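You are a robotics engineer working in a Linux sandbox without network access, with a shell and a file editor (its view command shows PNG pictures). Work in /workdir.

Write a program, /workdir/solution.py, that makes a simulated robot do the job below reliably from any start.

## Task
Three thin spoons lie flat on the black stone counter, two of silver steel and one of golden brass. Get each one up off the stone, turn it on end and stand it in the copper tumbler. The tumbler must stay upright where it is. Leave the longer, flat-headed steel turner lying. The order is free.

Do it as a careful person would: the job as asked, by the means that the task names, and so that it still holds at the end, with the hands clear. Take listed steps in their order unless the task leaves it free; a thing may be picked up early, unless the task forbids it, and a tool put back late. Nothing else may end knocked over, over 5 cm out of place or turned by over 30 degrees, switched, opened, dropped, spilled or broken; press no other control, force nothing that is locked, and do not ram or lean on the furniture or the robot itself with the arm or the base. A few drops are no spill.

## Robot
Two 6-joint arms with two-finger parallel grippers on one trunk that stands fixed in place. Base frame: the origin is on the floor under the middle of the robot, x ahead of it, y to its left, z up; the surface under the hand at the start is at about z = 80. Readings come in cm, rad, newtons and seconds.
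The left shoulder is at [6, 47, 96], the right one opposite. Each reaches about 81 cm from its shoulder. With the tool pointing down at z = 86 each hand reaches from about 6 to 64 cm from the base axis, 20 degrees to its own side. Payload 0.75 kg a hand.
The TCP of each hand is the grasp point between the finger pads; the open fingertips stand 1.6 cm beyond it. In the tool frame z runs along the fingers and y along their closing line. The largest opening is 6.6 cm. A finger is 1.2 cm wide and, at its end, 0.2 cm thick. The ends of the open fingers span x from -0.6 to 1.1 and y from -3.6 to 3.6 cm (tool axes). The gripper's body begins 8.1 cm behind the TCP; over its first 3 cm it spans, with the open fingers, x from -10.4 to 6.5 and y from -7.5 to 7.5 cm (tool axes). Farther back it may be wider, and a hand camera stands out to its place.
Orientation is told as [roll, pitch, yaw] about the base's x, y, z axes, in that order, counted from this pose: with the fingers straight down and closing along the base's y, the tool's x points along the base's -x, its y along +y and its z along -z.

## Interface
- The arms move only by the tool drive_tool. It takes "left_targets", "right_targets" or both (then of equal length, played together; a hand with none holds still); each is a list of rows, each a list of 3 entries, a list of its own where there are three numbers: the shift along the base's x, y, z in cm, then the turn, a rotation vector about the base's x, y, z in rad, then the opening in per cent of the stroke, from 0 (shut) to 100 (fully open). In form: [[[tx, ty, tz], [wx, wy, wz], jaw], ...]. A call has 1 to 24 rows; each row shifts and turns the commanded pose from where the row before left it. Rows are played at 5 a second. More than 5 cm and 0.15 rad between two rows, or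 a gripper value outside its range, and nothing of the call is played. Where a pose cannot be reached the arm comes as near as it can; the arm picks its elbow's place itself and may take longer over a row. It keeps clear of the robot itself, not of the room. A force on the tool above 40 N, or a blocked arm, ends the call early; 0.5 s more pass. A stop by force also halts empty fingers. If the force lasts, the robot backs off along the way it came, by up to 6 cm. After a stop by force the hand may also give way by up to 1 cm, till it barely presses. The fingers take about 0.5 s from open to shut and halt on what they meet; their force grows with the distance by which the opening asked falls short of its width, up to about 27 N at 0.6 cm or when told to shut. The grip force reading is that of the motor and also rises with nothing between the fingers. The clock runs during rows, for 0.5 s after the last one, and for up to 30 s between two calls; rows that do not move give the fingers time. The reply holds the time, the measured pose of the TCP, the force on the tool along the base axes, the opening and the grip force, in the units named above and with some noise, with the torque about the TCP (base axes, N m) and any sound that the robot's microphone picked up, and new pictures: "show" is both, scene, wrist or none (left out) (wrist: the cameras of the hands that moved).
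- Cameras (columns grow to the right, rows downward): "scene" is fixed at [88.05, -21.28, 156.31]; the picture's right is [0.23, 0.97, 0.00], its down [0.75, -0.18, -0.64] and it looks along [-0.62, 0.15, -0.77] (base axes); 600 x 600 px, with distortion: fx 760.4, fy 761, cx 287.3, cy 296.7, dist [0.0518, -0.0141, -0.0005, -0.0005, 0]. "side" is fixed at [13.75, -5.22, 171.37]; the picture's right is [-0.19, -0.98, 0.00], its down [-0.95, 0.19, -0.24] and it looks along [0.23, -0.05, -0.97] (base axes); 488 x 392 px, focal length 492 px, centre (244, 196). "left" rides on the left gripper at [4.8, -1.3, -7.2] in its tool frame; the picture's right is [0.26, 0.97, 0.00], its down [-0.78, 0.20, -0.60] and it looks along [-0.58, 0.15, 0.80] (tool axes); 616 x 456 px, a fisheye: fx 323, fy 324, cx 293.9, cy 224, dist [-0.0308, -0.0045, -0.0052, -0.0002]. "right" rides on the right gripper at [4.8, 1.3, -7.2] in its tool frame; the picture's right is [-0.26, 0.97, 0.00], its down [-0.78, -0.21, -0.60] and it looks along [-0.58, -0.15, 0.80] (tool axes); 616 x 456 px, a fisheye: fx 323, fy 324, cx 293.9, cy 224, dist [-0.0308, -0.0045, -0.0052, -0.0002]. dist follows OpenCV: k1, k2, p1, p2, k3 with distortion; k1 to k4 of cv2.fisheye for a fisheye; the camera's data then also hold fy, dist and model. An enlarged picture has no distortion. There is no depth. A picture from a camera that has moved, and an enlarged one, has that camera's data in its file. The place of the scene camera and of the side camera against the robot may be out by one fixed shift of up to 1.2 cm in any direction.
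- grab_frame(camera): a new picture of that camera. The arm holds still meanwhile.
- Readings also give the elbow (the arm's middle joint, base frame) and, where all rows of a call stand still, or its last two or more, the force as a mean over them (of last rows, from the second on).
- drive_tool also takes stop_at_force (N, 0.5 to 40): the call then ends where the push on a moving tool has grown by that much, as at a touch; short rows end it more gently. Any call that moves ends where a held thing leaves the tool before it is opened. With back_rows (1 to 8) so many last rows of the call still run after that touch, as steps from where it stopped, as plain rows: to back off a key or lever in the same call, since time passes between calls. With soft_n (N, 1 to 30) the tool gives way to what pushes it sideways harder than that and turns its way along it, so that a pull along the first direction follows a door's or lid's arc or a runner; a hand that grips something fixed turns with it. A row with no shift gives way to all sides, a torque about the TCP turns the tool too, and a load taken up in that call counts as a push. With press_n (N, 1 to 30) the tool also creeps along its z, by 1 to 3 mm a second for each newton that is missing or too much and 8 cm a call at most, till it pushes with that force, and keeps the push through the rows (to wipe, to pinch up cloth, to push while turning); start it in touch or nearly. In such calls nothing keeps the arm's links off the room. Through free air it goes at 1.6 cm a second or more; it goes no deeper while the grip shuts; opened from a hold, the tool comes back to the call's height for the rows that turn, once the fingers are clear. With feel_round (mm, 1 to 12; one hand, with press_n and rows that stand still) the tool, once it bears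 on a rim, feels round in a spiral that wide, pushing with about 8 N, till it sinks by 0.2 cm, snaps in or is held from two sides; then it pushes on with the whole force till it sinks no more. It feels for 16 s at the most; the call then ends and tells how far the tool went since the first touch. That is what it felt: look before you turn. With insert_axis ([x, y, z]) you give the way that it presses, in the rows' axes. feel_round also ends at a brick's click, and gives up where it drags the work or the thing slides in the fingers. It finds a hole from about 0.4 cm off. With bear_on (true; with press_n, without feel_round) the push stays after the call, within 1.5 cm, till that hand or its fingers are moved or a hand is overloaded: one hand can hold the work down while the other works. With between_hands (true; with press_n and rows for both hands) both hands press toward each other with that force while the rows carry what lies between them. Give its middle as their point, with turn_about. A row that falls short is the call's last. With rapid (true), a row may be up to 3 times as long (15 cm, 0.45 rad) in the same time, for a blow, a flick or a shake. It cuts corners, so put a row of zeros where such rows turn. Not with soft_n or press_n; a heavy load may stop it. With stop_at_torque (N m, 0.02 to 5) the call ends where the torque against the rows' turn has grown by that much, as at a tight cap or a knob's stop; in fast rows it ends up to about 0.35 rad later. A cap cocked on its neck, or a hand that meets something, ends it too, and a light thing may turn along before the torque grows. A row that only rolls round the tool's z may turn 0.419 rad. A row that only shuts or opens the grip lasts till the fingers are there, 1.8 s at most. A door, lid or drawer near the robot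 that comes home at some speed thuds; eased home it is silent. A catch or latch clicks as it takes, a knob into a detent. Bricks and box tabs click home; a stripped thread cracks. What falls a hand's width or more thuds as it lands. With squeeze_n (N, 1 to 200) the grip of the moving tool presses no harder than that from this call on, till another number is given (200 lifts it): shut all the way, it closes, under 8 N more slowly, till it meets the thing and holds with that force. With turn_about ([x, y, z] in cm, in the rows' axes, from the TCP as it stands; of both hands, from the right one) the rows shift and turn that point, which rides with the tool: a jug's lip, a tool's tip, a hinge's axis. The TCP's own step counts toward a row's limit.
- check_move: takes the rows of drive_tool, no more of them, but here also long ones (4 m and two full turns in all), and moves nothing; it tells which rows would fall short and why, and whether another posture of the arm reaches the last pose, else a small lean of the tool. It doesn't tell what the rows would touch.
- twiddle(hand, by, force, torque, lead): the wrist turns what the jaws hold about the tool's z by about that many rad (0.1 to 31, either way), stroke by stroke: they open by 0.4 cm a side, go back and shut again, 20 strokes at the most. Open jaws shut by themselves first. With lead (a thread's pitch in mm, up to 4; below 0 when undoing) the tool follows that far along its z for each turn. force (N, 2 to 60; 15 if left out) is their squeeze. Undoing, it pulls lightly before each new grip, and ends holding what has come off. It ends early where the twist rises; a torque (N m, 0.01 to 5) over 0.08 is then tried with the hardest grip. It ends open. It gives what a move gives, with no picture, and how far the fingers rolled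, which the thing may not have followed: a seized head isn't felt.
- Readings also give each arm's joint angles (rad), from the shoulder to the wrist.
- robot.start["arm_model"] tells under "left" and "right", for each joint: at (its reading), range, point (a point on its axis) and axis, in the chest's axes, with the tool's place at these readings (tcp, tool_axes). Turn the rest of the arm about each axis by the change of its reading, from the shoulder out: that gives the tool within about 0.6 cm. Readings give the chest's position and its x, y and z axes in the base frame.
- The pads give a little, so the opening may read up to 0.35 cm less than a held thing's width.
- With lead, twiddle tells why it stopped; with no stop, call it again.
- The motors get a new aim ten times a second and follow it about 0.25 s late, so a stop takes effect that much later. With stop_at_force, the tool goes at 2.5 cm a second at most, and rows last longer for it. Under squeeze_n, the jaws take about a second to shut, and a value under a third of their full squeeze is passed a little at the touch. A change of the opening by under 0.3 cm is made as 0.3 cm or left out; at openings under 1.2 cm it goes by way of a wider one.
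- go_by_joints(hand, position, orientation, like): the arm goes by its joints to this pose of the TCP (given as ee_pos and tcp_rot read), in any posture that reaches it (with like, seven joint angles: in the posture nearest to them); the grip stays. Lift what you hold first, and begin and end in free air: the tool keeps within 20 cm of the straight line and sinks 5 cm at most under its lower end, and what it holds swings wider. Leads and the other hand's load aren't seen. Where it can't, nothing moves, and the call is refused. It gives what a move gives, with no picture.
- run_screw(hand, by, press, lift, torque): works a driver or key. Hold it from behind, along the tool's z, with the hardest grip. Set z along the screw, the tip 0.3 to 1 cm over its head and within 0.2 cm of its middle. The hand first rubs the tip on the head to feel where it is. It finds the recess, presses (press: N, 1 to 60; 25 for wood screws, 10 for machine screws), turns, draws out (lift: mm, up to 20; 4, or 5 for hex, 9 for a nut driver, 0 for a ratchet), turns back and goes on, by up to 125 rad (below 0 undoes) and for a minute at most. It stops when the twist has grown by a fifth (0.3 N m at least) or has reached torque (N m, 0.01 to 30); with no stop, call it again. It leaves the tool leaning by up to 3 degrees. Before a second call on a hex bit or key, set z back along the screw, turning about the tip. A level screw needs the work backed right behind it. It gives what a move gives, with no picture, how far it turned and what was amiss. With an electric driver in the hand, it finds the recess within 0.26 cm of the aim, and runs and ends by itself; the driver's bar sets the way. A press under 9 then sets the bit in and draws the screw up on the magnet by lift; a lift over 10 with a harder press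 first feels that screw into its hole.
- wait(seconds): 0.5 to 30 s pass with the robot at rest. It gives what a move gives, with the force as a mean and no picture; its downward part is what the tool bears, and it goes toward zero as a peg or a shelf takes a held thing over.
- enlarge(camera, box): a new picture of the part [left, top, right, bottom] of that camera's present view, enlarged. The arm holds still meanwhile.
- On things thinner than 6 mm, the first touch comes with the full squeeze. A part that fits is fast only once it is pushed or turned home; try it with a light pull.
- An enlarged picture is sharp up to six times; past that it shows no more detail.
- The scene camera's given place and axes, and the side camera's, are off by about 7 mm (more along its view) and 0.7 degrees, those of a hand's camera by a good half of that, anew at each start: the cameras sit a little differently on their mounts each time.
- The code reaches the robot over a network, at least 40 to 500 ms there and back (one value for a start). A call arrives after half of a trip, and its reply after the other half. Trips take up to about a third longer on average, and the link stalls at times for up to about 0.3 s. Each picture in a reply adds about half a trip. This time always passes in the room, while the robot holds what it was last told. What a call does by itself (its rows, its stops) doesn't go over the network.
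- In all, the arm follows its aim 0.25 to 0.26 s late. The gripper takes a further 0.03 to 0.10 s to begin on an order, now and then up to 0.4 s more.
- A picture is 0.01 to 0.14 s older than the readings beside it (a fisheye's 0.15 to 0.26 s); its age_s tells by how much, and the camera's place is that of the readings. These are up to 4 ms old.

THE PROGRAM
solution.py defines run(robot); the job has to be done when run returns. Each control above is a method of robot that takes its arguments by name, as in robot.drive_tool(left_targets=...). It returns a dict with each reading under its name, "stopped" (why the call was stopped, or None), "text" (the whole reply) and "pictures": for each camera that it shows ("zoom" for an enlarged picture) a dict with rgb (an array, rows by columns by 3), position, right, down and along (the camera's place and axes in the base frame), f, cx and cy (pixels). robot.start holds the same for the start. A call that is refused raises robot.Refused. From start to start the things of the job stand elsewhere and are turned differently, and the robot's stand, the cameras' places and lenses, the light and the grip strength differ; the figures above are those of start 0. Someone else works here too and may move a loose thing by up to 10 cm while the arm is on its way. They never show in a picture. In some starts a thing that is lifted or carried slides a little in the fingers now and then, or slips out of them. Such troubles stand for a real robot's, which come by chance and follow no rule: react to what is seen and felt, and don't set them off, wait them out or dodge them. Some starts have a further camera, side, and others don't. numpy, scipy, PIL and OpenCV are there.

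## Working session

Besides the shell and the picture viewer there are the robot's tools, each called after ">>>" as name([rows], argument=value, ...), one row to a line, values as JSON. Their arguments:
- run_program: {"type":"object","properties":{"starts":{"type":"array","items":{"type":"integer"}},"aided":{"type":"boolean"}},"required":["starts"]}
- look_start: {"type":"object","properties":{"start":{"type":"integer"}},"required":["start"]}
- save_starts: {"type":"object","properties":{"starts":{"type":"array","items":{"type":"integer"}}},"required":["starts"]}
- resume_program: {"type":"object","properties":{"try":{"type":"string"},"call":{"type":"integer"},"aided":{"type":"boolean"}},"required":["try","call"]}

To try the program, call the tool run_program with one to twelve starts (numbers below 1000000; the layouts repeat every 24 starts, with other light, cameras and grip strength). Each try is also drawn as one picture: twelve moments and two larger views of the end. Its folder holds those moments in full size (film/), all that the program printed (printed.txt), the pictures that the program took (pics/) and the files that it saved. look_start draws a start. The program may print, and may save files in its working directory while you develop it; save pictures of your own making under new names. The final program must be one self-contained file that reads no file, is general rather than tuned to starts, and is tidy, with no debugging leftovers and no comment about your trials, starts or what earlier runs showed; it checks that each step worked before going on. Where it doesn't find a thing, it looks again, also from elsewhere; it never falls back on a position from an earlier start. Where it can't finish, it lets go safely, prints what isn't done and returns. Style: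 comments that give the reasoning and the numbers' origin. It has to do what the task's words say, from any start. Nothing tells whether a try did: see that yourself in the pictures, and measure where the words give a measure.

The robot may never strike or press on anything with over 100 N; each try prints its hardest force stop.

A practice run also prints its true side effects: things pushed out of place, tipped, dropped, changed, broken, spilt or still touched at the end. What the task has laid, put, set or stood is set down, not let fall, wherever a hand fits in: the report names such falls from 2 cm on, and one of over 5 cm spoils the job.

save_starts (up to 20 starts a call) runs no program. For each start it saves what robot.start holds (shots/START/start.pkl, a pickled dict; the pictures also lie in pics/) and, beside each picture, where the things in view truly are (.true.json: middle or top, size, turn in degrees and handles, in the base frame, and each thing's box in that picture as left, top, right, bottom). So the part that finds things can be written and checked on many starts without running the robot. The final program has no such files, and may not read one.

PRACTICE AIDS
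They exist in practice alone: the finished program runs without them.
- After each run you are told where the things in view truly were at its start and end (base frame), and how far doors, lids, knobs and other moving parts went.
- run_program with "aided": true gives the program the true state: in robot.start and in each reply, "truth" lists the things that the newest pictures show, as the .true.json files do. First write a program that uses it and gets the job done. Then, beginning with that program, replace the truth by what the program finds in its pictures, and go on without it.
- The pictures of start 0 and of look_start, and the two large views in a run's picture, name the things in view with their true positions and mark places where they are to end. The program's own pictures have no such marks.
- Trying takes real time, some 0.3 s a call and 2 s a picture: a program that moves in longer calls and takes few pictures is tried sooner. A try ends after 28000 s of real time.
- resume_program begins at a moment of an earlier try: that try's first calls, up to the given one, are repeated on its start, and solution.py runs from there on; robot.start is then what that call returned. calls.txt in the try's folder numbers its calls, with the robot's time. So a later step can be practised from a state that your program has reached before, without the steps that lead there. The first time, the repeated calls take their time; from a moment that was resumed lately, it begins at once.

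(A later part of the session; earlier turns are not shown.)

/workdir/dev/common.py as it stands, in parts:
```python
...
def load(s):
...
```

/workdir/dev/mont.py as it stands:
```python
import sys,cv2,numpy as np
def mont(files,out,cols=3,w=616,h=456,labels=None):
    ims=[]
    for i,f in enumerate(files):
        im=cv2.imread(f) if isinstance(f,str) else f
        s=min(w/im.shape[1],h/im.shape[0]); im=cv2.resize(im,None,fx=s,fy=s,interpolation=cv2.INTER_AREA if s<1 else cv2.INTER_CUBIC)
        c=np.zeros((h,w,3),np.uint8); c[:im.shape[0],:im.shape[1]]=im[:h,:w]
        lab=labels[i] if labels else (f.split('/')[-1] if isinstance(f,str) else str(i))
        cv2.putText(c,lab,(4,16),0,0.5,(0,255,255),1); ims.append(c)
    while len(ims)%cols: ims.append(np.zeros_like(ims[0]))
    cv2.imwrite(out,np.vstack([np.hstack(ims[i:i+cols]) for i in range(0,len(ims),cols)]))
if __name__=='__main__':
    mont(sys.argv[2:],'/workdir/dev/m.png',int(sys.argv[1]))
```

```bash
cd /workdir && cat > dev/lg.py <<'E'
import pickle,numpy as np,cv2,sys
sys.path.insert(0,'/workdir/dev')
from mont import mont
def L(r): return pickle.load(open(f'/workdir/runs/{r}/log.pkl','rb'))
def tags(log): return [(i,k,o) for i,(n,k,o) in enumerate(log) if n=='tag']
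E
python3 - <<'E'
import sys; sys.path.insert(0,'dev')
from lg import *
log=L('005_start5')
T=tags(log)
ims=[];lab=[]
for i,k,o in T[-8:]:
    print(i,k['name'],o['time'],list(o['pictures']))
    if k['arm'] in o['pictures']:
        ims.append(o['pictures'][k['arm']]['rgb'][:,:,::-1]);lab.append(k['name'])
mont(ims,'dev/m.png',3,labels=lab)
i0=T[-4][0]
for n,k,o in log[i0-1:i0+8]:
    if n!='tag': print(n,str(k)[:900]); print(o['text'][:1200]); print()
E
grep -n "STOP\|MOVED\|LOST\|tight\|differs" runs/005*/printed.txt | cut -c1-220
```

```text
106 teach 174.4 ['left']
109 look 182.9 ['left']
112 near 185.8 ['left']
114 touch 188.6 ['left']
116 shut 190.5 ['left']
118 lift 191.7 ['left']
121 back 199.4 ['left']
124 over 203.5 ['scene', 'left']
drive_tool {'left_targets': [[[0, 0, 0], [0, 0, 0], 0.0], [[0, 0, 0], [0, 0, 0], 0.0], [[0, 0, 0], [0, 0, 0], 0.0], [[0, 0, 0], [0, 0, 0], 0.0]], 'show': 'wrist'}
time: 190.5
left_ee_pos: [32.84, 27.5, 81.93]
left_tcp_rot: [-0.002, -0.174, -0.452]
left_force: [-3.5, 3.5, 6.8]
left_mean force: [-2.7, 2.17, 6.58]
left_torque: [-0.13, -0.12, -0.03]
left_gripper_width: 0.78
left_finger_force: 33.1
left_joint angles: [0.648, 0.159, 0.0, 2.292, -0.065, 0.52, 0.248]
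left_elbow: [14.49, 40.61, 124.7]
right_ee_pos: [26.07, -47.02, 108.83]
right_tcp_rot: [0.016, -0.003, 0.0]
right_force: [-0.1, 0.3, 0.5]
right_mean force: [0.21, 0.01, 0.22]
right_torque: [-0.04, 0.0, -0.01]
right_gripper_width: 6.59
right_finger_force: 0.0
right_joint angles: [-0.017, -0.52, 0.0, 1.963, 0.016, 1.696, -0.016]
right_elbow: [-3.69, -46.81, 125.02]
left joints allow a turn about the tool's z of: [3.316, -2.793]
chest position: [-0.01, -0.0, 96.0]
chest axes: [[1.0, 0.0, 0.0001], [0.0, 1.0, 0.0], [-0.0001, 0.0, 1.0]]

drive_tool {'left_targets': [[[0.0, 0.0, 1.0], [0.0, 0.0, 0.0], 0.0], [[0.0, 0.0, 1.0], [0.0, 0.0, 0.0], 0.0], [[0.0, 0.0, 1.0], [0.0, 0.0, 0.0], 0.0], [[0.0, 0.0, 1.0], [0.0, 0.0, 0.0], 0.0], [[0.0, 0.0, 1.0], [0.0, 0.0, 0.0], 0.0], [[0, 0, 0], [0, 0, 0], 0.0]], 'show': 'wrist'}
time: 191.7
left_ee_pos: [32.75, 27.59, 81.93]
left_tcp_rot: [-0.003, -0.168, -0.45]
left_force: [1.3, -2.0, -0.4]
left_torque: [0.22, 0.17, 0.06]
left_gripper_width: 0.76
left_finger_force: 33.2
left_joint angles: [0.646, 0.157, 0.0, 2.29, -0.058, 0.531, 0.243]
left_elbow: [14.49, 40.61, 124.7]
right_ee_pos: [26.07, -47.02, 108.83]
right_tcp_rot: [0.016, -0.003, 0.0]
right_force: [0.2, 0.0, 0.6]
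right_torque: [0.0, 0.0, 0.03]
right_gripper_width: 6.59
right_finger_force: 0.1
right_joint angles: [-0.017, -0.52, 0.0, 1.963, 0.016, 1.696, -0.016]
right_elbow: [-3.69, -46.81, 125.02]
left joints allow a turn about the tool's z of: [3.316, -2.793]
chest position: [0.0, -0.0, 96.0]
chest axes: [[1.0, 0.0, 0.0], [0.0, 1.0, 0.0], [0.0, 0.0, 1.0]]
stops so far: 1, the hardest at 40 N
stopped in row 3 (left hand): the force on the tool passed its limit at 40 N (the readings are from after the stop); the commanded pose is now the measured one

drive_tool {'left_targets': [[[0.5149740127663378, -0.41120962251225635, 1.697856511316047], [-0.0295984414966014, -0.03892456344449334, -0.00036368331071776825], 0.0], [[0.4601178399924635, -0.3468882952482808, 1.6999271557617561], [-0.030099861877430523, -0.03992490845273955, 6.8875532504319194e-18], 0.0], [[0.39170165183175953, -0.2953085197741636, 1.7266021386111845], [-0.03009986187743015, -0.03992490845273918, -1.3666641095345224e-17], 0.0], [[0.32230641353576317, -0.24299062679430605, 1.7489615153111941], [-0.030099861877430467, -0.0399249084527395, -9.056861360804178e-18], 0.0], [[0.4955627226463122, -0.8301534022950321, 2.1546157672791537], [0.01812864901742622, -0.06548754962501296, -0.09295606814833024], 0.0], [[0.39612408408766697, -0.7563480051867408, 2.2468922366713713], [0.020515732940739016, -0.067655806322489, -0.08856623391164306], 0.0], [[0.29525466393879185, -0.6726952439225968,
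time: 197.3
left_ee_pos: [37.33, 14.81, 115.5]
left_tcp_rot: [0.96, 0.311, -1.964]
left_force: [-4.5, 12.3, -7.4]
left_torque: [-0.23, 0.05, -0.19]
left_gripper_width: 0.76
left_finger_force: 32.4
left_joint angles: [1.1, -0.106, 0.0, 1.679, -0.887, 1.035, -0.768]
left_elbow: [7.19, 44.58, 126.5]
right_ee_pos: [26.07, -47.02, 108.83]
right_tcp_rot: [0.016, -0.003, 0.0]
right_force: [0.1, 0.5, -0.1]
right_torque: [-0.03, -0.03, 0.0]
right_gripper_width: 6.59
right_finger_force: 0.1
right_joint angles: [-0.017, -0.52, 0.0, 1.963, 0.016, 1.696, -0.016]
right_elbow: [-3.69, -46.81, 125.02]
left joints allow a turn about the tool's z of: [2.269, -3.84]
chest position: [0.0, -0.0, 96.0]
chest axes: [[1.0, 0.0, 0.0], [0.0, 1.0, 0.0], [0.0, 0.0, 1.0]]
stops so far: 1, the hardest at 40 N

drive_tool {'left_targets': [[[-0.14007379787883423, -0.5330936621748972, 1.1714815096131446], [0.05691840289330832, -0.047414675282697494, -0.027000869953653393], 0.0], [[-0.1865995083643952, -0.5185125745746344, 1.1963655525795502], [0.055909059053736075, -0.04748602037571996, -0.023948402469758046], 0.0], [[-0.23518007320573986, -0.5007458589558915, 1.218426590487013], [0.054802249059166815, -0.04747289451040424, -0.020877022518127276], 0.0], [[-0.2854750907158774, -0.4796703472399244, 1.2374218650722923], [0.05359777148832369, -0.0473686919382469, -0.017795396305670282], 0.0], [[-0.33712454412283677, -0.455203336753744, 1.2531256533421953], [0.05229623077124332, -0.04716692212300625, -0.014712591040202068], 0.0], [[-0.38975338561788675, -0.4273037738055798, 1.2653310739893442], [0.050899049210906815, -0.04686130188679639, -0.011638025815589533], 0.0], [[-0.05025312076939059, -1.709612621551404,
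time: 199.4
left_ee_pos: [36.66, 12.83, 120.16]
left_tcp_rot: [1.05, 0.571, -2.016]
left_force: [1.7, -5.2, 4.3]
left_torque: [0.17, 0.18, 0.27]
left_gripper_width: 0.0
left_finger_force: 25.9
left_joint angles: [1.189, -0.061, 0.0, 1.559, -1.051, 1.131, -0.948]
left_elbow: [7.49, 43.21, 126.31]
right_ee_pos: [26.07, -47.02, 108.83]
right_tcp_rot: [0.016, -0.003, 0.0]
right_force: [-0.1, -0.9, 0.0]
right_torque: [-0.03, -0.01, 0.0]
right_gripper_width: 6.59
right_finger_force: 0.1
right_joint angles: [-0.017, -0.52, 0.0, 1.963, 0.016, 1.696, -0.016]
right_elbow: [-3.69, -46.81, 125.02]
left joints allow a turn about the tool's z of: [2.094, -4.014]
chest position: [0.0, -0.0, 96.0]
chest axes: [[1.0, 0.0, 0.0], [0.0, 1.0, 0.0], [0.0, 0.0, 1.0]]
heard: thud, thud, thud
stops so far: 1, the hardest at 40 N
stopped in row 4 (left hand): the held thing left the tool; the commanded pose is now the measured one

drive_tool {'left_targets': [[[0.17884380661498964, -1.2936363636363637, -1.4219247270596649], [0.0792069534614045, -0.027409350892835437, -0.0132078530217335], 0.0], [[0.17884380661498964, -1.2936363636363637, -1.4219247270596649], [0.0792069534614045, -0.027409350892835437, -0.0132078530217335], 0.0], [[0.17884380661498964, -1.2936363636363637, -1.4219247270596649], [0.0792069534614045, -0.027409350892835437, -0.0132078530217335], 0.0], [[0.17884380661498964, -1.2936363636363637, -1.4219247270596649], [0.0792069534614045, -0.027409350892835437, -0.0132078530217335], 0.0], [[0.17884380661498964, -1.2936363636363637, -1.4219247270596649], [0.0792069534614045, -0.027409350892835437, -0.0132078530217335], 0.0], [[0.17884380661498964, -1.2936363636363637, -1.4219247270596649], [0.0792069534614045, -0.027409350892835437, -0.0132078530217335], 0.0], [[0.17884380661498964, -1.2936363636363637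, -1.4219247
time: 202.4
left_ee_pos: [38.54, -0.89, 104.56]
left_tcp_rot: [0.031, 1.379, -3.121]
left_force: [-3.9, 16.3, 0.3]
left_torque: [-0.12, 0.22, -0.26]
left_gripper_width: 0.0
left_finger_force: 26.1
left_joint angles: [1.306, 0.564, 0.0, 1.34, -1.473, 1.251, -1.274]
left_elbow: [11.51, 26.7, 118.2]
right_ee_pos: [26.07, -47.02, 108.83]
right_tcp_rot: [0.016, -0.003, 0.0]
right_force: [0.5, -0.5, 0.1]
right_torque: [0.01, 0.02, 0.02]
right_gripper_width: 6.59
right_finger_force: 0.0
right_joint angles: [-0.017, -0.52, 0.0, 1.963, 0.016, 1.696, -0.016]
right_elbow: [-3.69, -46.81, 125.02]
left joints allow a turn about the tool's z of: [1.745, -4.189]
chest position: [0.0, -0.0, 96.0]
chest axes: [[1.0, 0.0, 0.0], [0.0, 1.0, 0.0], [0.0, 0.0, 1.0]]
heard: thud
stops so far: 1, the hardest at 40 N

drive_tool {'left_targets': [[[0.08728187276488342, -0.5099999999999997, -0.5411719976563205], [0.005823708561798207, -0.01720237119039621, 0.009889729313605386], 0.0], [[0, 0, 0], [0, 0, 0], 0.0]], 'show': 'both'}
time: 203.5
left_ee_pos: [38.66, -1.5, 103.95]
left_tcp_rot: [-0.028, 1.401, 3.113]
left_force: [-4.5, 18.0, 0.3]
left_torque: [-0.08, 0.24, -0.29]
left_gripper_width: 0.0
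left_finger_force: 25.5
left_joint angles: [1.309, 0.604, 0.0, 1.307, -1.494, 1.271, -1.271]
left_elbow: [11.68, 25.81, 117.29]
right_ee_pos: [26.07, -47.02, 108.83]
right_tcp_rot: [0.016, -0.003, 0.0]
right_force: [1.0, -0.5, 0.2]
right_torque: [0.0, -0.01, 0.0]
right_gripper_width: 6.59
right_finger_force: 0.1
right_joint angles: [-0.017, -0.52, 0.0, 1.963, 0.016, 1.696, -0.016]
right_elbow: [-3.69, -46.81, 125.02]
left joints allow a turn about the tool's z of: [1.745, -4.189]
chest position: [0.0, -0.0, 96.0]
chest axes: [[1.0, 0.0, 0.0], [0.0, 1.0, 0.0], [0.0, 0.0, 1.0]]
stops so far: 1, the hardest at 40 N

runs/005_start0/printed.txt:78:   route tight -0.37478825125835247
runs/005_start0/printed.txt:87:   route tight -0.32511493940970415
runs/005_start0/printed.txt:88:   posture differs [ 1.03  0.14  1.51 -0.94  1.1  -1.81] [ 1.05  0.11  1.71 -1.11  1.   -1.6 ]
runs/005_start0/printed.txt:125:   route tight -0.36937690787752375
runs/005_start5/printed.txt:25:   posture differs [ 1.33  0.63  0.74 -0.93  1.51 -1.91] [ 1.35  0.5   1.07 -1.04  1.38 -1.68]
runs/005_start5/printed.txt:91:   STOP stopped in row 3 (left hand): the force on the tool passed its limit at 40 N (the readings are from after the stop); the commanded pose is now the measured one
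runs/005_start5/printed.txt:93:   STOP stopped in row 4 (left hand): the held thing left the tool; the commanded pose is now the measured one
runs/005_start5/printed.txt:94:   posture differs [ 1.19 -0.06  1.56 -1.05  1.13 -0.95] [ 1.4   0.53  1.32 -1.45  1.36 -1.32]
runs/005_start5/printed.txt:97:LOST
runs/005_start6/printed.txt:50:   STOP stopped in row 5 (right hand): the force on the tool passed its limit at 45 N (the readings are from after the stop); the commanded pose is now the measured one
runs/005_start8/printed.txt:6:MOVED {'name': 'brass spoon', 'centre': [45.7, -0.5, 80.2], 'size': [17.0, 3.0, 0.5], 'yaw': -117.0, 'tilt': 0, 'foot_top_z': [80.0, 80.5]}
runs/005_start8/printed.txt:79:   route tight -0.3584593624084782
runs/005_start8/printed.txt:88:   route tight -0.41353131877972693
runs/005_start9/printed.txt:6:MOVED {'name': 'steel spoon', 'centre': [36.8, 21.6, 80.2], 'size': [15.0, 3.0, 0.5], 'yaw': 139.0, 'tilt': 0, 'foot_top_z': [80.0, 80.5]}
runs/005_start9/printed.txt:38:   STOP stopped in row 6 (left hand): the held thing left the tool; the commanded pose is now the measured one
runs/005_start9/printed.txt:122:   STOP stopped in row 6 (left hand): the held thing left the tool; the commanded pose is now the measured one
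runs/005_start9/printed.txt:123:   posture differs [ 0.41  0.59  1.27  0.4   1.16 -1.83] [ 1.41  0.52  1.1  -0.88  0.82 -2.05]
runs/005_start9/printed.txt:126:LOST
```

View /workdir/dev/m.png

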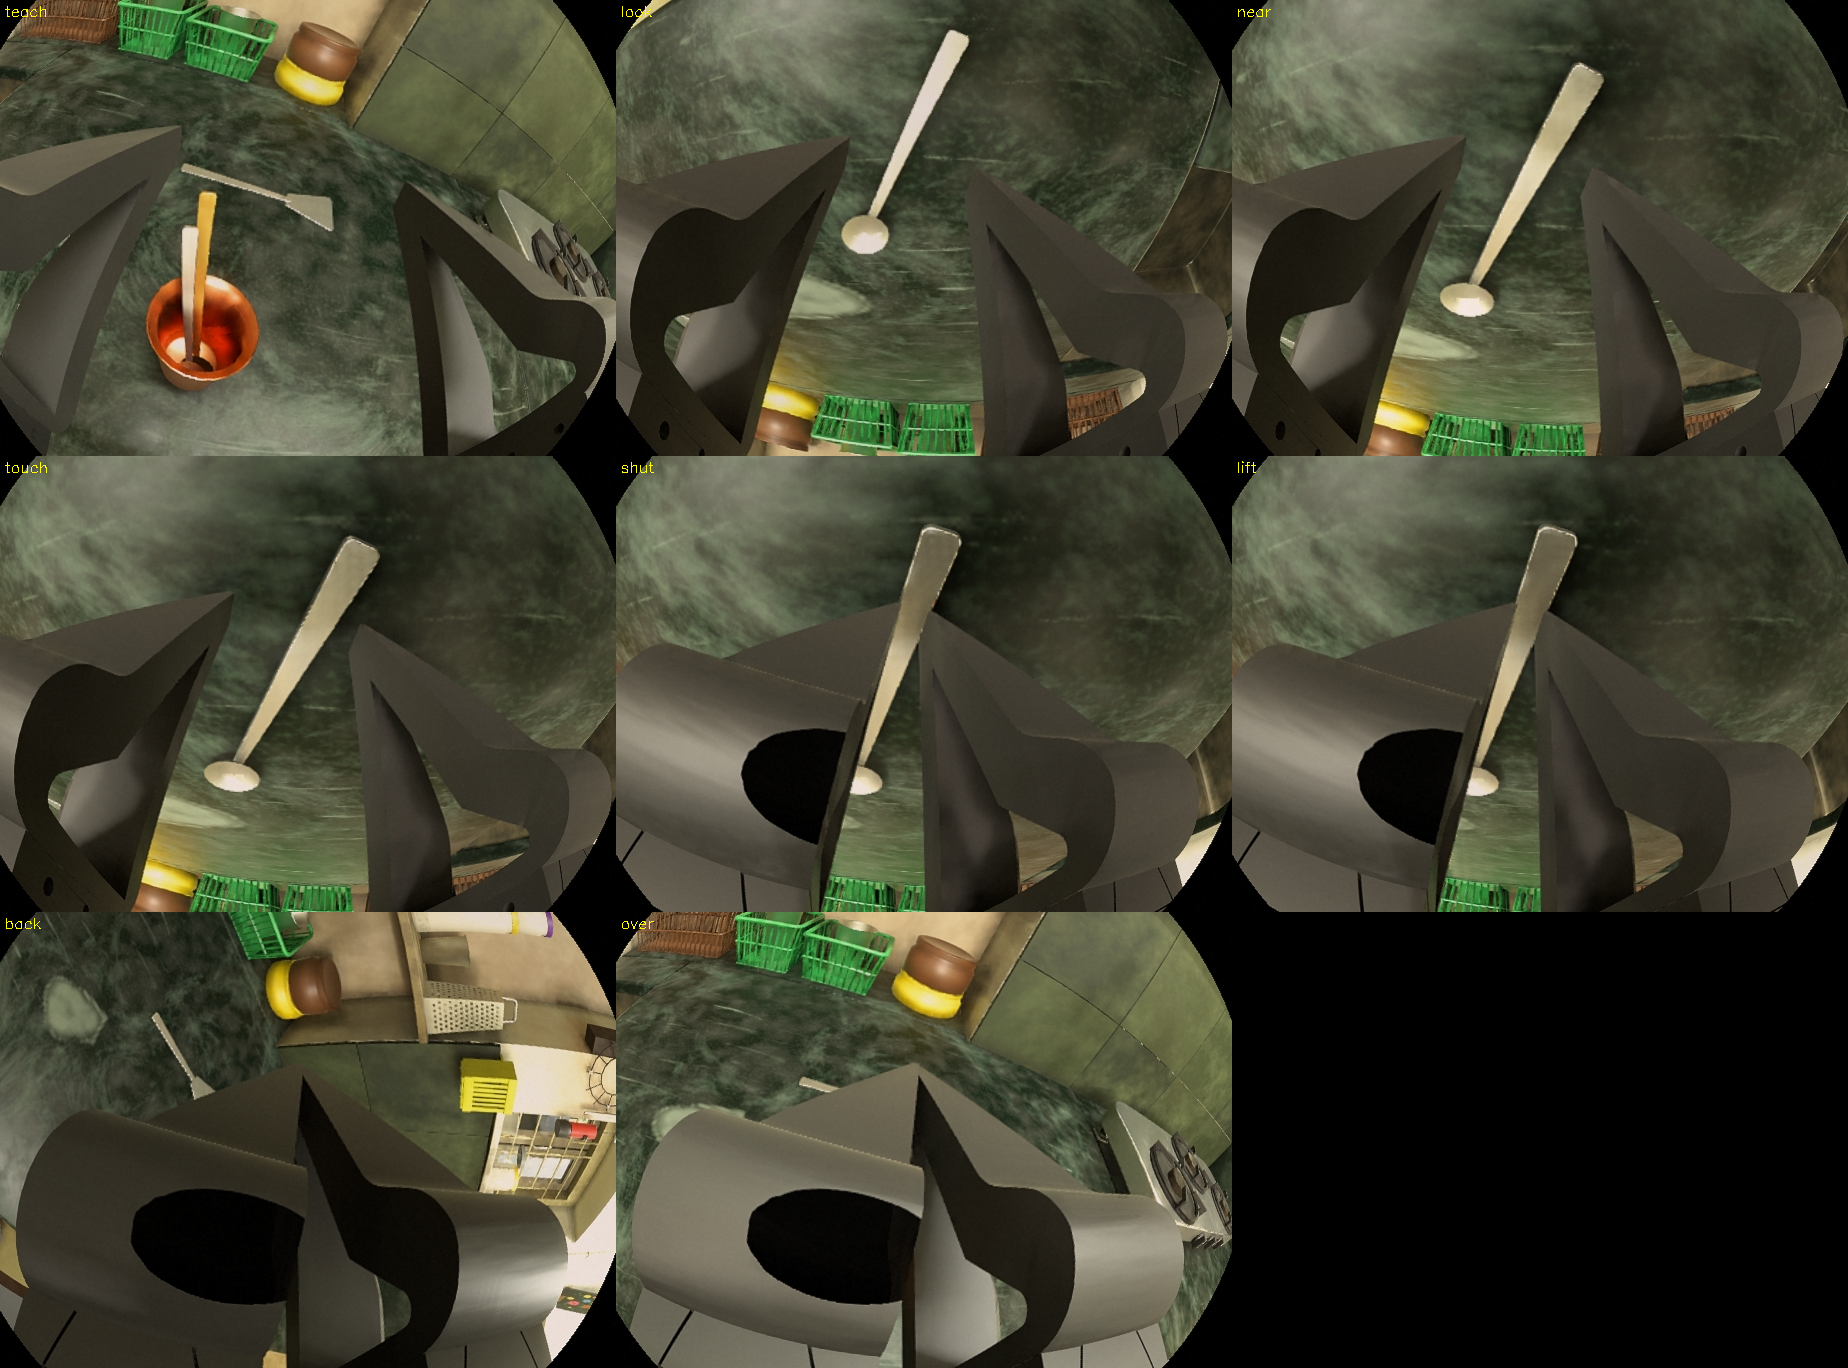

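```bash
cd /workdir && grep -v "^      err\|copper tumbler\|above nominal" runs/005_start9/printed.txt | cut -c1-170 | head -130
```

```text
  cup [32.3, -17.8, 84.9] 0
lying [Spoon([35.1 14.8],137,15.0), Spoon([ 53.3 -30.6],49,17.0), Spoon([50.8 18.2],-105,15.0)]
SHIFT Spoon([35.1 14.8],137,15.0) left 7.5 3.141592653589793 0.0 Spoon([36. 16.],100,15.0)
l look      t=12.6 p=[35.28 15.   87.72] F=[-8.7, 11.1, 1.1] w=3.6 q=[0.83 0.38 1.67 0.   1.08 0.08]
MOVED {'name': 'steel spoon', 'centre': [36.8, 21.6, 80.2], 'size': [15.0, 3.0, 0.5], 'yaw': 139.0, 'tilt': 0, 'foot_top_z': [80.0, 80.5]}
  cup [32.3, -17.8, 84.9] 0
lying [Spoon([36.8 21.6],139,15.0), Spoon([ 53.3 -30.6],49,17.0), Spoon([50.8 18.2],-105,15.0)]
SHIFT Spoon([36.8 21.6],139,15.0) left 7.5 3.141592653589793 0.0 Spoon([36. 20.],100,15.0)
l look      t=28.9 p=[36.28 21.7  87.6 ] F=[-10.1, 8.1, 2.8] w=3.6 q=[ 0.7   0.28  1.84 -0.    1.02 -0.01]
l press     t=35.5 p=[37.48 21.07 81.89] F=[0.6, 0.0, 7.4] w=3.6 q=[ 0.69  0.41  1.85  0.    0.86 -0.03]
l shut      t=37.4 p=[37.46 21.05 81.81] F=[0.3, -0.7, 4.9] w=0.0 q=[ 0.69  0.41  1.85  0.    0.86 -0.03]
l lift      t=39.7 p=[36.91 21.56 85.04] F=[0.9, 0.6, -9.0] w=0.0 q=[ 0.69  0.35  1.83 -0.    0.99 -0.03]
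  cup [32.3, -17.8, 84.9] 0
lying [Spoon([36.8 21.6],139,15.0), Spoon([ 53.3 -30.6],49,17.0), Spoon([50.8 18.2],-105,15.0)]
SHIFT Spoon([36.8 21.6],139,15.0) left 7.5 3.141592653589793 0.0 Spoon([36. 20.],100,15.0)
l look      t=51.3 p=[36.52 21.66 87.72] F=[-7.3, 6.4, 2.5] w=3.6 q=[ 0.69  0.28  1.83 -0.    1.03 -0.01]
l press     t=57.6 p=[37.52 21.15 81.79] F=[1.8, -2.7, 6.3] w=3.6 q=[ 0.69  0.42  1.85  0.    0.87 -0.04]
l shut      t=59.6 p=[37.48 21.16 81.72] F=[4.7, -3.4, 8.1] w=0.0 q=[ 0.69  0.42  1.85  0.01  0.86 -0.04]
l lift      t=61.8 p=[36.98 21.65 84.99] F=[1.9, -0.1, -9.6] w=0.0 q=[ 0.69  0.36  1.82  0.    1.   -0.03]
  cup [32.3, -17.8, 84.9] 0
lying [Spoon([36.8 21.6],139,15.0), Spoon([ 53.3 -30.6],49,17.0), Spoon([50.8 18.2],-105,15.0)]
SHIFT Spoon([36.8 21.6],139,15.0) left 7.5 3.141592653589793 0.0 Spoon([36. 20.],100,15.0)
l look      t=73.2 p=[36.58 21.88 87.56] F=[-10.0, 8.7, 2.3] w=3.6 q=[ 0.69  0.28  1.84  0.    1.03 -0.01]
l press     t=79.8 p=[37.17 21.27 81.76] F=[1.6, -2.3, 5.8] w=3.6 q=[ 0.69  0.41  1.86  0.    0.87 -0.04]
l shut      t=81.7 p=[37.14 21.33 81.6 ] F=[0.8, -1.8, 4.7] w=0.6 q=[ 0.69  0.41  1.86  0.01  0.87 -0.04]
l lift      t=84.0 p=[36.74 21.62 84.87] F=[-0.7, 0.3, -10.8] w=0.6 q=[ 0.69  0.36  1.82  0.01  1.   -0.04]
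      held [36.4, 21.9, 83.6] 143.0 3 [83.0, 84.1] tool [ 0.39 -0.01  1.29] model [ 0.55 -0.    1.5 ]
   STOP stopped in row 6 (left hand): the held thing left the tool; the commanded pose is now the measured one
l moved     t=86.8 p=[36.16 19.77 85.01] F=[1.4, 0.0, -0.3] w=0.0 q=[ 0.72  0.36  1.82  0.03  0.97 -0.69]
l press     t=89.8 p=[36.33 19.6  84.06] F=[1.9, 0.6, 6.2] w=0.0 q=[ 0.72  0.37  1.83  0.03  0.93 -0.68]
  cup [32.3, -17.8, 84.9] 0
lying [Spoon([35.7 17.7],102,15.0), Spoon([ 53.3 -30.6],49,17.0), Spoon([50.8 18.2],-105,15.0)]
STAND Spoon([ 53.3 -30.6],49,17.0) right 20.0 0.0
r look      t=119.1 p=[ 48.97 -35.21  87.22] F=[-10.4, -1.0, 1.8] w=3.6 q=[ 0.17  0.3   1.86  0.31  0.76 -0.9 ]
r press     t=125.4 p=[ 49.37 -35.38  81.68] F=[2.2, -0.4, 13.6] w=3.64 q=[ 0.16  0.41  1.91  0.42  0.58 -1.03]
r shut      t=127.5 p=[ 49.27 -35.21  81.66] F=[-3.3, 0.5, 11.1] w=0.82 q=[ 0.17  0.41  1.92  0.43  0.58 -1.03]
r lift      t=129.7 p=[ 48.75 -35.5   84.38] F=[-1.3, -0.1, -9.8] w=0.82 q=[ 0.16  0.36  1.88  0.34  0.7  -0.93]
      held [52.9, -30.9, 82.9] 50.0 1 [82.6, 83.3] tool [-5.43 -0.16  3.33] model [-5.09 -0.    3.55]
r back      t=138.7 p=[ 26.32 -17.89 111.26] F=[0.8, -1.8, 3.8] w=0.8 q=[ 1.5  -0.21  2.04 -1.21  1.39 -1.36]
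      held [27.7, -18.3, 104.9] -120.0 89 [96.4, 113.5] tool [-5.33  0.49  3.72] model [-5.09 -0.    3.55]
r over      t=141.7 p=[ 30.27 -17.66 106.23] F=[-1.8, 2.3, 5.8] w=0.79 q=[ 1.39 -0.1   2.13 -1.33  1.26 -1.18]
      held [31.9, -18.3, 100.4] -38.0 92 [91.9, 108.9] tool [-4.93  0.62  3.52] model [-5.09 -0.    3.55]
r in        t=143.6 p=[ 30.13 -17.35 105.19] F=[-0.3, 2.3, 5.0] w=0.79 q=[ 1.39 -0.07  2.14 -1.34  1.26 -1.14]
         brass spoon [-0.5 -0.1 99.4] -34.0 92 [90.8, 107.9]
r in        t=146.0 p=[ 29.89 -17.11 102.12] F=[0.4, 2.1, 5.2] w=0.79 q=[ 1.4  -0.01  2.18 -1.36  1.24 -1.03]
         brass spoon [-0.8  0.  96.3] -42.0 92 [87.7, 104.8]
r in        t=148.7 p=[ 31.21 -16.92  98.8 ] F=[-1.1, 3.5, 3.3] w=0.79 q=[ 1.33  0.04  2.19 -1.34  1.12 -1.02]
         brass spoon [ 0.   0.2 92.9] -157.0 87 [84.3, 101.4]
r in        t=151.3 p=[ 32.84 -17.47  95.32] F=[-3.7, -6.9, 2.3] w=0.79 q=[ 1.25  0.09  2.2  -1.3   1.   -1.04]
         brass spoon [ 1.  -0.3 89.3] -171.0 81 [80.9, 97.8]
  standing brass spoon [ 2.1 -0.1  3.7] -169.0 73 [80.3, 96.8]
  cup [32.3, -17.8, 84.9] 0
lying [Spoon([35.7 17.7],102,15.0), Spoon([50.8 18.2],-105,15.0)]
STAND Spoon([35.7 17.7],102,15.0) left 29.999999999999996 -40.0
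l look      t=196.8 p=[36.73 12.47 88.15] F=[0.4, -3.1, 3.7] w=3.6 q=[ 0.93  0.8   1.   -0.21  1.8   2.72]
l press     t=203.1 p=[36.94 12.56 81.79] F=[1.0, -2.1, 10.3] w=3.58 q=[ 0.93  0.9   1.04 -0.21  1.68  2.75]
l shut      t=205.2 p=[37.35 12.69 81.71] F=[8.9, -10.4, 11.4] w=0.78 q=[ 0.93  0.9   1.04 -0.23  1.67  2.75]
l lift      t=207.4 p=[36.5  13.2  83.88] F=[1.2, 0.9, -9.3] w=0.78 q=[ 0.93  0.88  1.02 -0.21  1.76  2.72]
      held [35.0, 18.3, 82.7] 104.0 3 [82.1, 83.3] tool [-3.83  0.35  3.86] model [-3.78  0.    4.  ]
l back      t=224.2 p=[ 27.93 -14.08 109.8 ] F=[0.0, 4.5, 2.0] w=0.78 q=[ 1.41  0.55  1.   -0.9   0.87 -2.07]
      held [30.5, -14.0, 104.3] -94.0 91 [96.8, 111.9] tool [-3.97 -1.62  4.3 ] model [-3.78  0.    4.  ]
l over      t=227.1 p=[ 30.66 -16.61 104.63] F=[-3.6, 9.6, 1.4] w=0.77 q=[ 1.36  0.69  0.9  -0.82  0.8  -2.13]
      held [32.9, -16.5, 99.4] -145.0 89 [91.9, 107.0] tool [-3.7  -1.53  4.05] model [-3.78  0.    4.  ]
l in        t=229.2 p=[ 29.86 -17.35 103.6 ] F=[-1.4, 12.4, -0.2] w=0.77 q=[ 1.38  0.72  0.88 -0.86  0.81 -2.08]
         steel spoon [-0.1  0.6 98.4] -138.0 89 [90.8, 106.0]
         brass spoon [ 2.1 -0.1 88.6] -169.0 73 [80.3, 96.8]
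l in        t=231.6 p=[ 29.49 -17.47 100.92] F=[0.4, -3.0, 5.7] w=0.77 q=[ 1.38  0.73  0.96 -0.93  0.75 -1.98]
         steel spoon [-0.3  0.5 95.8] -132.0 90 [88.2, 103.4]
         brass spoon [ 2.1 -0.1 88.6] -169.0 73 [80.3, 96.8]
l in        t=234.2 p=[ 29.81 -18.15  96.7 ] F=[-5.5, 26.9, -2.3] w=0.77 q=[ 1.36  0.83  0.86 -0.77  0.79 -2.12]
         steel spoon [-0.6  0.1 91.5] 165.0 83 [83.9, 99.0]
         brass spoon [ 2.1 -0.1 88.6] -169.0 73 [80.3, 96.8]
l in        t=236.4 p=[ 31.21 -18.9   94.25] F=[-7.4, 31.4, -1.7] w=0.77 q=[ 1.33  0.95  0.65 -0.61  0.89 -2.28]
         steel spoon [ 0.2 -0.5 89. ] 156.0 78 [81.5, 96.4]
         brass spoon [ 2.2 -0.1 88.6] -165.0 72 [80.4, 96.8]
  standing steel spoon [ 1.4 -0.6  2.4] 167.0 65 [80.4, 94.3]
  standing brass spoon [2.1 0.5 3.6] -153.0 73 [80.1, 96.8]
  cup [32.3, -17.8, 84.9] 0
lying [Spoon([50.8 18.2],-105,15.0)]
STAND Spoon([50.8 18.2],-105,15.0) left 29.999999999999996 -40.0
l look      t=274.6 p=[52.57 23.04 88.66] F=[1.2, -0.6, 2.9] w=3.58 q=[ 0.29  0.65  1.26  0.52  1.25 -1.71]
l press     t=280.9 p=[52.26 23.36 81.04] F=[1.6, -0.6, 9.9] w=3.54 q=[ 0.28  0.76  1.35  0.6   1.1  -1.85]
l shut      t=283.4 p=[52.37 23.41 81.  ] F=[-2.3, 1.2, 8.3] w=0.82 q=[ 0.27  0.76  1.35  0.61  1.1  -1.86]
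l lift      t=285.8 p=[51.44 23.79 83.07] F=[-0.4, -0.7, -8.7] w=0.8 q=[ 0.27  0.72  1.35  0.58  1.18 -1.8 ]
      held [50.5, 18.4, 81.4] -104.0 10 [79.9, 83.0] tool [-3.87  0.54  4.18] model [-3.78 -0.    4.  ]
   STOP stopped in row 6 (left hand): the held thing left the tool; the commanded pose is now the measured one
   posture differs [ 0.41  0.59  1.27  0.4   1.16 -1.83] [ 1.41  0.52  1.1  -0.88  0.82 -2.05]
l back      t=288.4 p=[51.75 19.1  90.34] F=[0.0, 0.8, 0.5] w=0.0 q=[ 0.41  0.59  1.27  0.4   1.16 -1.83]
l over      t=294.9 p=[ 30.68 -16.8  104.82] F=[1.8, -5.7, 4.8] w=0.0 q=[ 1.36  0.69  0.9  -0.84  0.79 -2.12]
LOST
  standing steel spoon [ 1.4 -0.6  2.4] 167.0 65 [80.4, 94.3]
  standing brass spoon [2.1 0.5 3.6] -153.0 73 [80.1, 96.8]
  cup [32.3, -17.8, 84.9] 0
lying [Spoon([51.6 18.2],-106,15.0)]
STAND Spoon([51.6 18.2],-106,15.0) left 29.999999999999996 -40.0
l look      t=328.7 p=[53.22 23.22 87.94] F=[-0.2, -0.7, 3.9] w=3.6 q=[ 0.28  0.68  1.23  0.53  1.27 -1.73]
l press     t=335.2 p=[53.03 23.41 81.  ] F=[3.3, 0.4, 9.3] w=3.55 q=[ 0.27  0.79  1.3   0.6   1.13 -1.86]
l shut      t=337.4 p=[53.15 23.41 80.97] F=[-5.2, 1.9, 7.7] w=0.82 q=[ 0.27  0.79  1.3   0.6   1.12 -1.86]
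l lift      t=339.7 p=[52.27 23.75 82.92] F=[0.0, 0.5, -9.9] w=0.81 q=[ 0.27  0.76  1.29  0.57  1.21 -1.8 ]
      held [51.2, 18.4, 82.2] -105.0 4 [81.9, 82.6] tool [-4.35  0.45  3.34] model [-3.78  0.    4.  ]
l back      t=348.5 p=[ 28.25 -13.95 109.39] F=[-1.6, 12.3, -1.7] w=0.81 q=[ 1.38  0.53  1.01 -0.75  0.83 -2.22]
      held [30.6, -14.1, 103.2] -83.0 93 [95.6, 110.7] tool [-4.35 -1.47  4.77] model [-3.78  0.    4.  ]
l over      t=351.3 p=[ 30.73 -16.63 104.62] F=[-5.7, 22.5, -3.4] w=0.81 q=[ 1.36  0.69  0.9  -0.83  0.8  -2.12]
      held [33.4, -16.8, 98.5] -70.0 94 [90.9, 106.0] tool [-4.23 -1.59  4.92] model [-3.78  0.    4.  ]
l in        t=353.5 p=[ 29.41 -17.23 104.54] F=[-2.5, 24.6, -3.3] w=0.81 q=[ 1.38  0.71  0.88 -0.85  0.82 -2.1 ]
         steel spoon [ 1.4 -0.6 87.3] 167.0 65 [80.4, 94.3]
         brass spoon [ 2.1  0.5 88.5] -153.0 73 [80.1, 96.8]
         steel spoon [-0.2  0.4 98.4] -71.0 94 [90.8, 105.9]
l in        t=356.0 p=[ 29.22 -17.   101.59] F=[0.7, -6.1, 4.8] w=0.81 q=[ 1.39  0.71  0.98 -0.92  0.77 -1.98]
         steel spoon [ 1.4 -0.6 87.3] 167.0 65 [80.4, 94.3]
         brass spoon [ 2.1  0.5 88.5] -153.0 73 [80.1, 96.8]
         steel spoon [-0.3  0.7 95.5] -71.0 94 [87.9, 103.0]
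l in        t=358.7 p=[ 29.42 -18.06  98.11] F=[-5.5, 26.6, -3.3] w=0.81 q=[ 1.37  0.8   0.86 -0.76  0.8  -2.13]
         steel spoon [ 1.4 -0.6 87.3] 167.0 65 [80.4, 94.3]
         brass spoon [ 2.1  0.5 88.5] -153.0 73 [80.1, 96.8]
         steel spoon [-0.7  0.  91.8] -164.0 88 [84.3, 99.4]
l in        t=360.9 p=[ 30.96 -18.7   95.59] F=[-7.1, 30.6, -3.2] w=0.81 q=[ 1.34  0.94  0.63 -0.6   0.93 -2.3 ]
         steel spoon [ 1.5 -0.9 87.4] 165.0 68 [80.2, 94.6]
         brass spoon [ 2.1  0.5 88.5] -147.0 77 [80.0, 96.9]
         steel spoon [ 0.  -0.4 89.3] 159.0 81 [81.7, 96.8]
```

```bash
cd /workdir && sed -n 28,62p runs/005_start6/printed.txt | cut -c1-170; echo ......; grep "held\|STAND\|SHIFT\|standing" runs/005_start8/printed.txt | cut -c1-170
```

```text
r press     t=97.8 p=[ 40.89 -26.63  81.94] F=[3.6, 1.3, 6.8] w=3.6 q=[ 0.55  0.33  2.01 -0.09  0.62  0.36]
      above nominal 0.22
      err [0.11 0.05 0.22] [ 0.01 -0.01 -0.  ]
r shut      t=99.6 p=[ 40.97 -26.62  81.89] F=[2.8, 1.5, 6.0] w=0.46 q=[ 0.55  0.33  2.01 -0.09  0.61  0.36]
r lift      t=101.7 p=[ 40.28 -27.04  85.13] F=[-2.2, -1.6, -10.0] w=0.46 q=[ 0.55  0.26  1.98 -0.07  0.77  0.35]
      held [35.4, -28.1, 83.6] 15.0 1 [83.2, 84.0] tool [5.16 0.23 0.78] model [-5.36  0.    2.54]
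r back      t=110.3 p=[ 29.77   0.82 110.  ] F=[-0.8, -17.3, -2.5] w=0.46 q=[ 1.48  0.47  1.29 -1.36  1.46 -1.42]
      held [30.8, 1.7, 115.6] 136.0 89 [107.1, 124.1] tool [ 5.7 -0.8 -0.3] model [-5.36  0.    2.54]
r over      t=112.9 p=[ 33.5    0.46 105.97] F=[-1.3, 4.5, 5.6] w=0.46 q=[ 1.41  0.51  1.41 -1.47  1.36 -1.25]
      held [34.2, 1.4, 111.6] 33.0 93 [103.0, 120.1] tool [ 5.67 -0.96 -0.25] model [-5.36  0.    2.54]
r in        t=118.3 p=[34.17 -0.69 93.7 ] F=[-0.2, 5.4, 4.1] w=0.46 q=[ 1.39  0.68  1.55 -1.54  1.32 -0.93]
      err [ 0.01 -0.13  0.02] [-0. -0. -0.]
         brass spoon [-0.7  0.  99.1] 42.0 92 [90.5, 107.6]
         copper tumbler [ 0.   0.  84.9] 17.0 0 [80.0, 89.8]
r in        t=120.5 p=[34.18 -0.73 90.54] F=[-1.4, -2.6, 4.8] w=0.46 q=[ 1.39  0.74  1.55 -1.56  1.32 -0.86]
      err [ 0.12 -0.17 -0.14] [-0.  0. -0.]
         brass spoon [-0.7  0.  95.9] 45.0 91 [87.3, 104.4]
         copper tumbler [ 0.   0.  84.9] 17.0 0 [80.0, 89.8]
r in        t=122.7 p=[34.55 -0.05 90.44] F=[-9.0, -16.6, 24.3] w=0.46 q=[ 1.38  0.74  1.54 -1.54  1.27 -0.88]
      err [0.1  0.51 3.1 ] [ 0.01 -0.06  0.02]
         brass spoon [-0.2  0.7 95.7] 113.0 89 [87.2, 104.3]
         copper tumbler [ 0.3  0.7 84.9] 17.0 0 [80.0, 89.8]
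   STOP stopped in row 5 (right hand): the force on the tool passed its limit at 45 N (the readings are from after the stop); the commanded pose is now the measured one
r in        t=124.5 p=[34.75  0.28 90.46] F=[1.7, -1.0, -0.1] w=0.46 q=[ 1.37  0.74  1.52 -1.53  1.25 -0.9 ]
      err [0.   0.84 6.49] [ 0.02 -0.14  0.02]
         brass spoon [ 0.2  1.  95.7] 131.0 88 [87.2, 104.3]
         copper tumbler [ 0.5  1.  84.9] 17.0 0 [80.0, 89.8]
  standing brass spoon [ 1.4 -0.9  3.5] 113.0 90 [79.9, 96.9]
lying [Spoon([32.8 32.2],169,15.0), Spoon([56.8 27.9],-117,15.0)]
STAND Spoon([56.8 27.9],-117,15.0) left 29.999999999999996 0.0
l look      t=155.4 p=[59.32 32.67 87.53] F=[-23.0, 1.3, -1.0] w=3.58 q=[ 0.1   0.99  0.67  0.47  1.68 -1.93]
      err [-0.09  0.02 -0.02] [-0.  0.  0.]
l press     t=161.1 p=[59.13 32.65 81.76] F=[0.0, 0.5, 11.2] w=3.65 q=[ 0.09  1.03  0.79  0.49  1.53 -2.02]
      above nominal 0.04
      err [-0.06  0.05  0.04] [-0.01 -0.    0.01]
......
SHIFT Spoon([38.2 -4.4],-115,17.0) left 7.5 0 14.999999999999998 Spoon([36. -8.],-80,17.0)
SHIFT Spoon([45.7 -0.5],-117,17.0) right 11.5 3.141592653589793 29.999999999999996 Spoon([52.  4.],-100,17.0)
      held [45.2, -1.1, 82.0] -116.0 1 [81.7, 82.3] tool [-1.57 -0.11  2.77] model [-2.05  0.    3.  ]
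      held [52.5, 4.0, 85.4] -100.0 3 [84.7, 86.1] tool [-1.63 -0.15  2.73] model [-2.05  0.    3.  ]
STAND Spoon([52.5  4.3],-99,17.0) left 29.999999999999996 0.0
      held [51.7, 4.8, 82.0] -100.0 3 [81.7, 82.4] tool [-4.75 -0.31  4.54] model [-4.65 -0.    4.5 ]
      held [34.8, 13.6, 105.7] 148.0 87 [97.2, 114.3] tool [-5.08 -1.31  5.4 ] model [-4.65 -0.    4.5 ]
      held [39.0, 14.2, 99.8] 90.0 90 [91.2, 108.3] tool [-4.76 -1.36  5.42] model [-4.65 -0.    4.5 ]
  standing brass spoon [ 1.7 -0.4  3.3] 163.0 72 [80.0, 96.4]
SHIFT Spoon([30.3 32.7],91,15.0) left 5 0 14.999999999999998 Spoon([40. 28.],-60,15.0)
  standing brass spoon [ 1.7 -0.4  3.3] 163.0 72 [80.0, 96.4]
SHIFT Spoon([30.2 32.7],91,15.0) left 5 0 14.999999999999998 Spoon([40. 28.],-60,15.0)
  standing brass spoon [ 1.7 -0.4  3.3] 163.0 72 [80.0, 96.4]
STAND Spoon([50.4 33.9],103,15.0) left 29.999999999999996 0.0
      held [49.7, 34.2, 82.6] 105.0 3 [82.1, 83.2] tool [-3.85  0.09  3.88] model [-3.78  0.    4.  ]
      held [35.3, 13.9, 105.1] 36.0 93 [97.5, 112.6] tool [-3.09 -1.19  4.59] model [-3.78  0.    4.  ]
      held [39.2, 14.2, 99.6] 33.0 92 [92.1, 107.2] tool [-2.99 -1.27  4.62] model [-3.78  0.    4.  ]
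  standing brass spoon [ 1.6 -0.4  3.2] 168.0 64 [80.3, 95.9]
  standing steel spoon [2.2 0.2 4.7] 156.0 70 [82.3, 96.8]
STAND Spoon([29.8 32.8],93,15.0) left 10.0 0.0
      held [29.5, 33.1, 84.3] 94.0 2 [83.9, 84.8] tool [-4.25 -0.02  2.32] model [-4.37 -0.    2.37]
      held [35.2, 13.9, 103.9] 24.0 93 [96.3, 111.4] tool [-3.26 -1.21  3.28] model [-4.37 -0.    2.37]
      held [39.4, 14.2, 100.3] 13.0 93 [92.8, 107.9] tool [-3.18 -1.23  3.3 ] model [-4.37 -0.    2.37]
  standing steel spoon [0.  0.1 3.9] 179.0 74 [81.5, 96.1]
  standing brass spoon [ 1.6 -0.5  3.2] 166.0 64 [80.3, 96.0]
  standing steel spoon [2.2 0.  4.7] 149.0 69 [82.3, 96.8]
```

```bash
cd /workdir && python3 - <<'E'
import sys; sys.path.insert(0,'dev')
from lg import *
log=L('005_start9')
T=tags(log)
ims=[];lab=[]
for i,k,o in T[2:17]:
    if k['name'] in('touch','shut','lift'):
        ims.append(o['pictures'][k['arm']]['rgb'][:,:,::-1]);lab.append(k['name']+str(o['time']))
mont(ims[:9],'dev/m.png',3,labels=lab)
for i,(n,k,o) in enumerate(log):
    if n=='drive_tool' and 'press_n' in k: print(o['time'],[l for l in o['text'].split('\n') if not any(l.startswith(x) for x in('left_','right_','chest','time','left joints','right joints'))])
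E
```

```text
35.5 []
57.6 []
79.8 []
89.8 []
125.4 []
203.1 []
280.9 []
335.2 []
```

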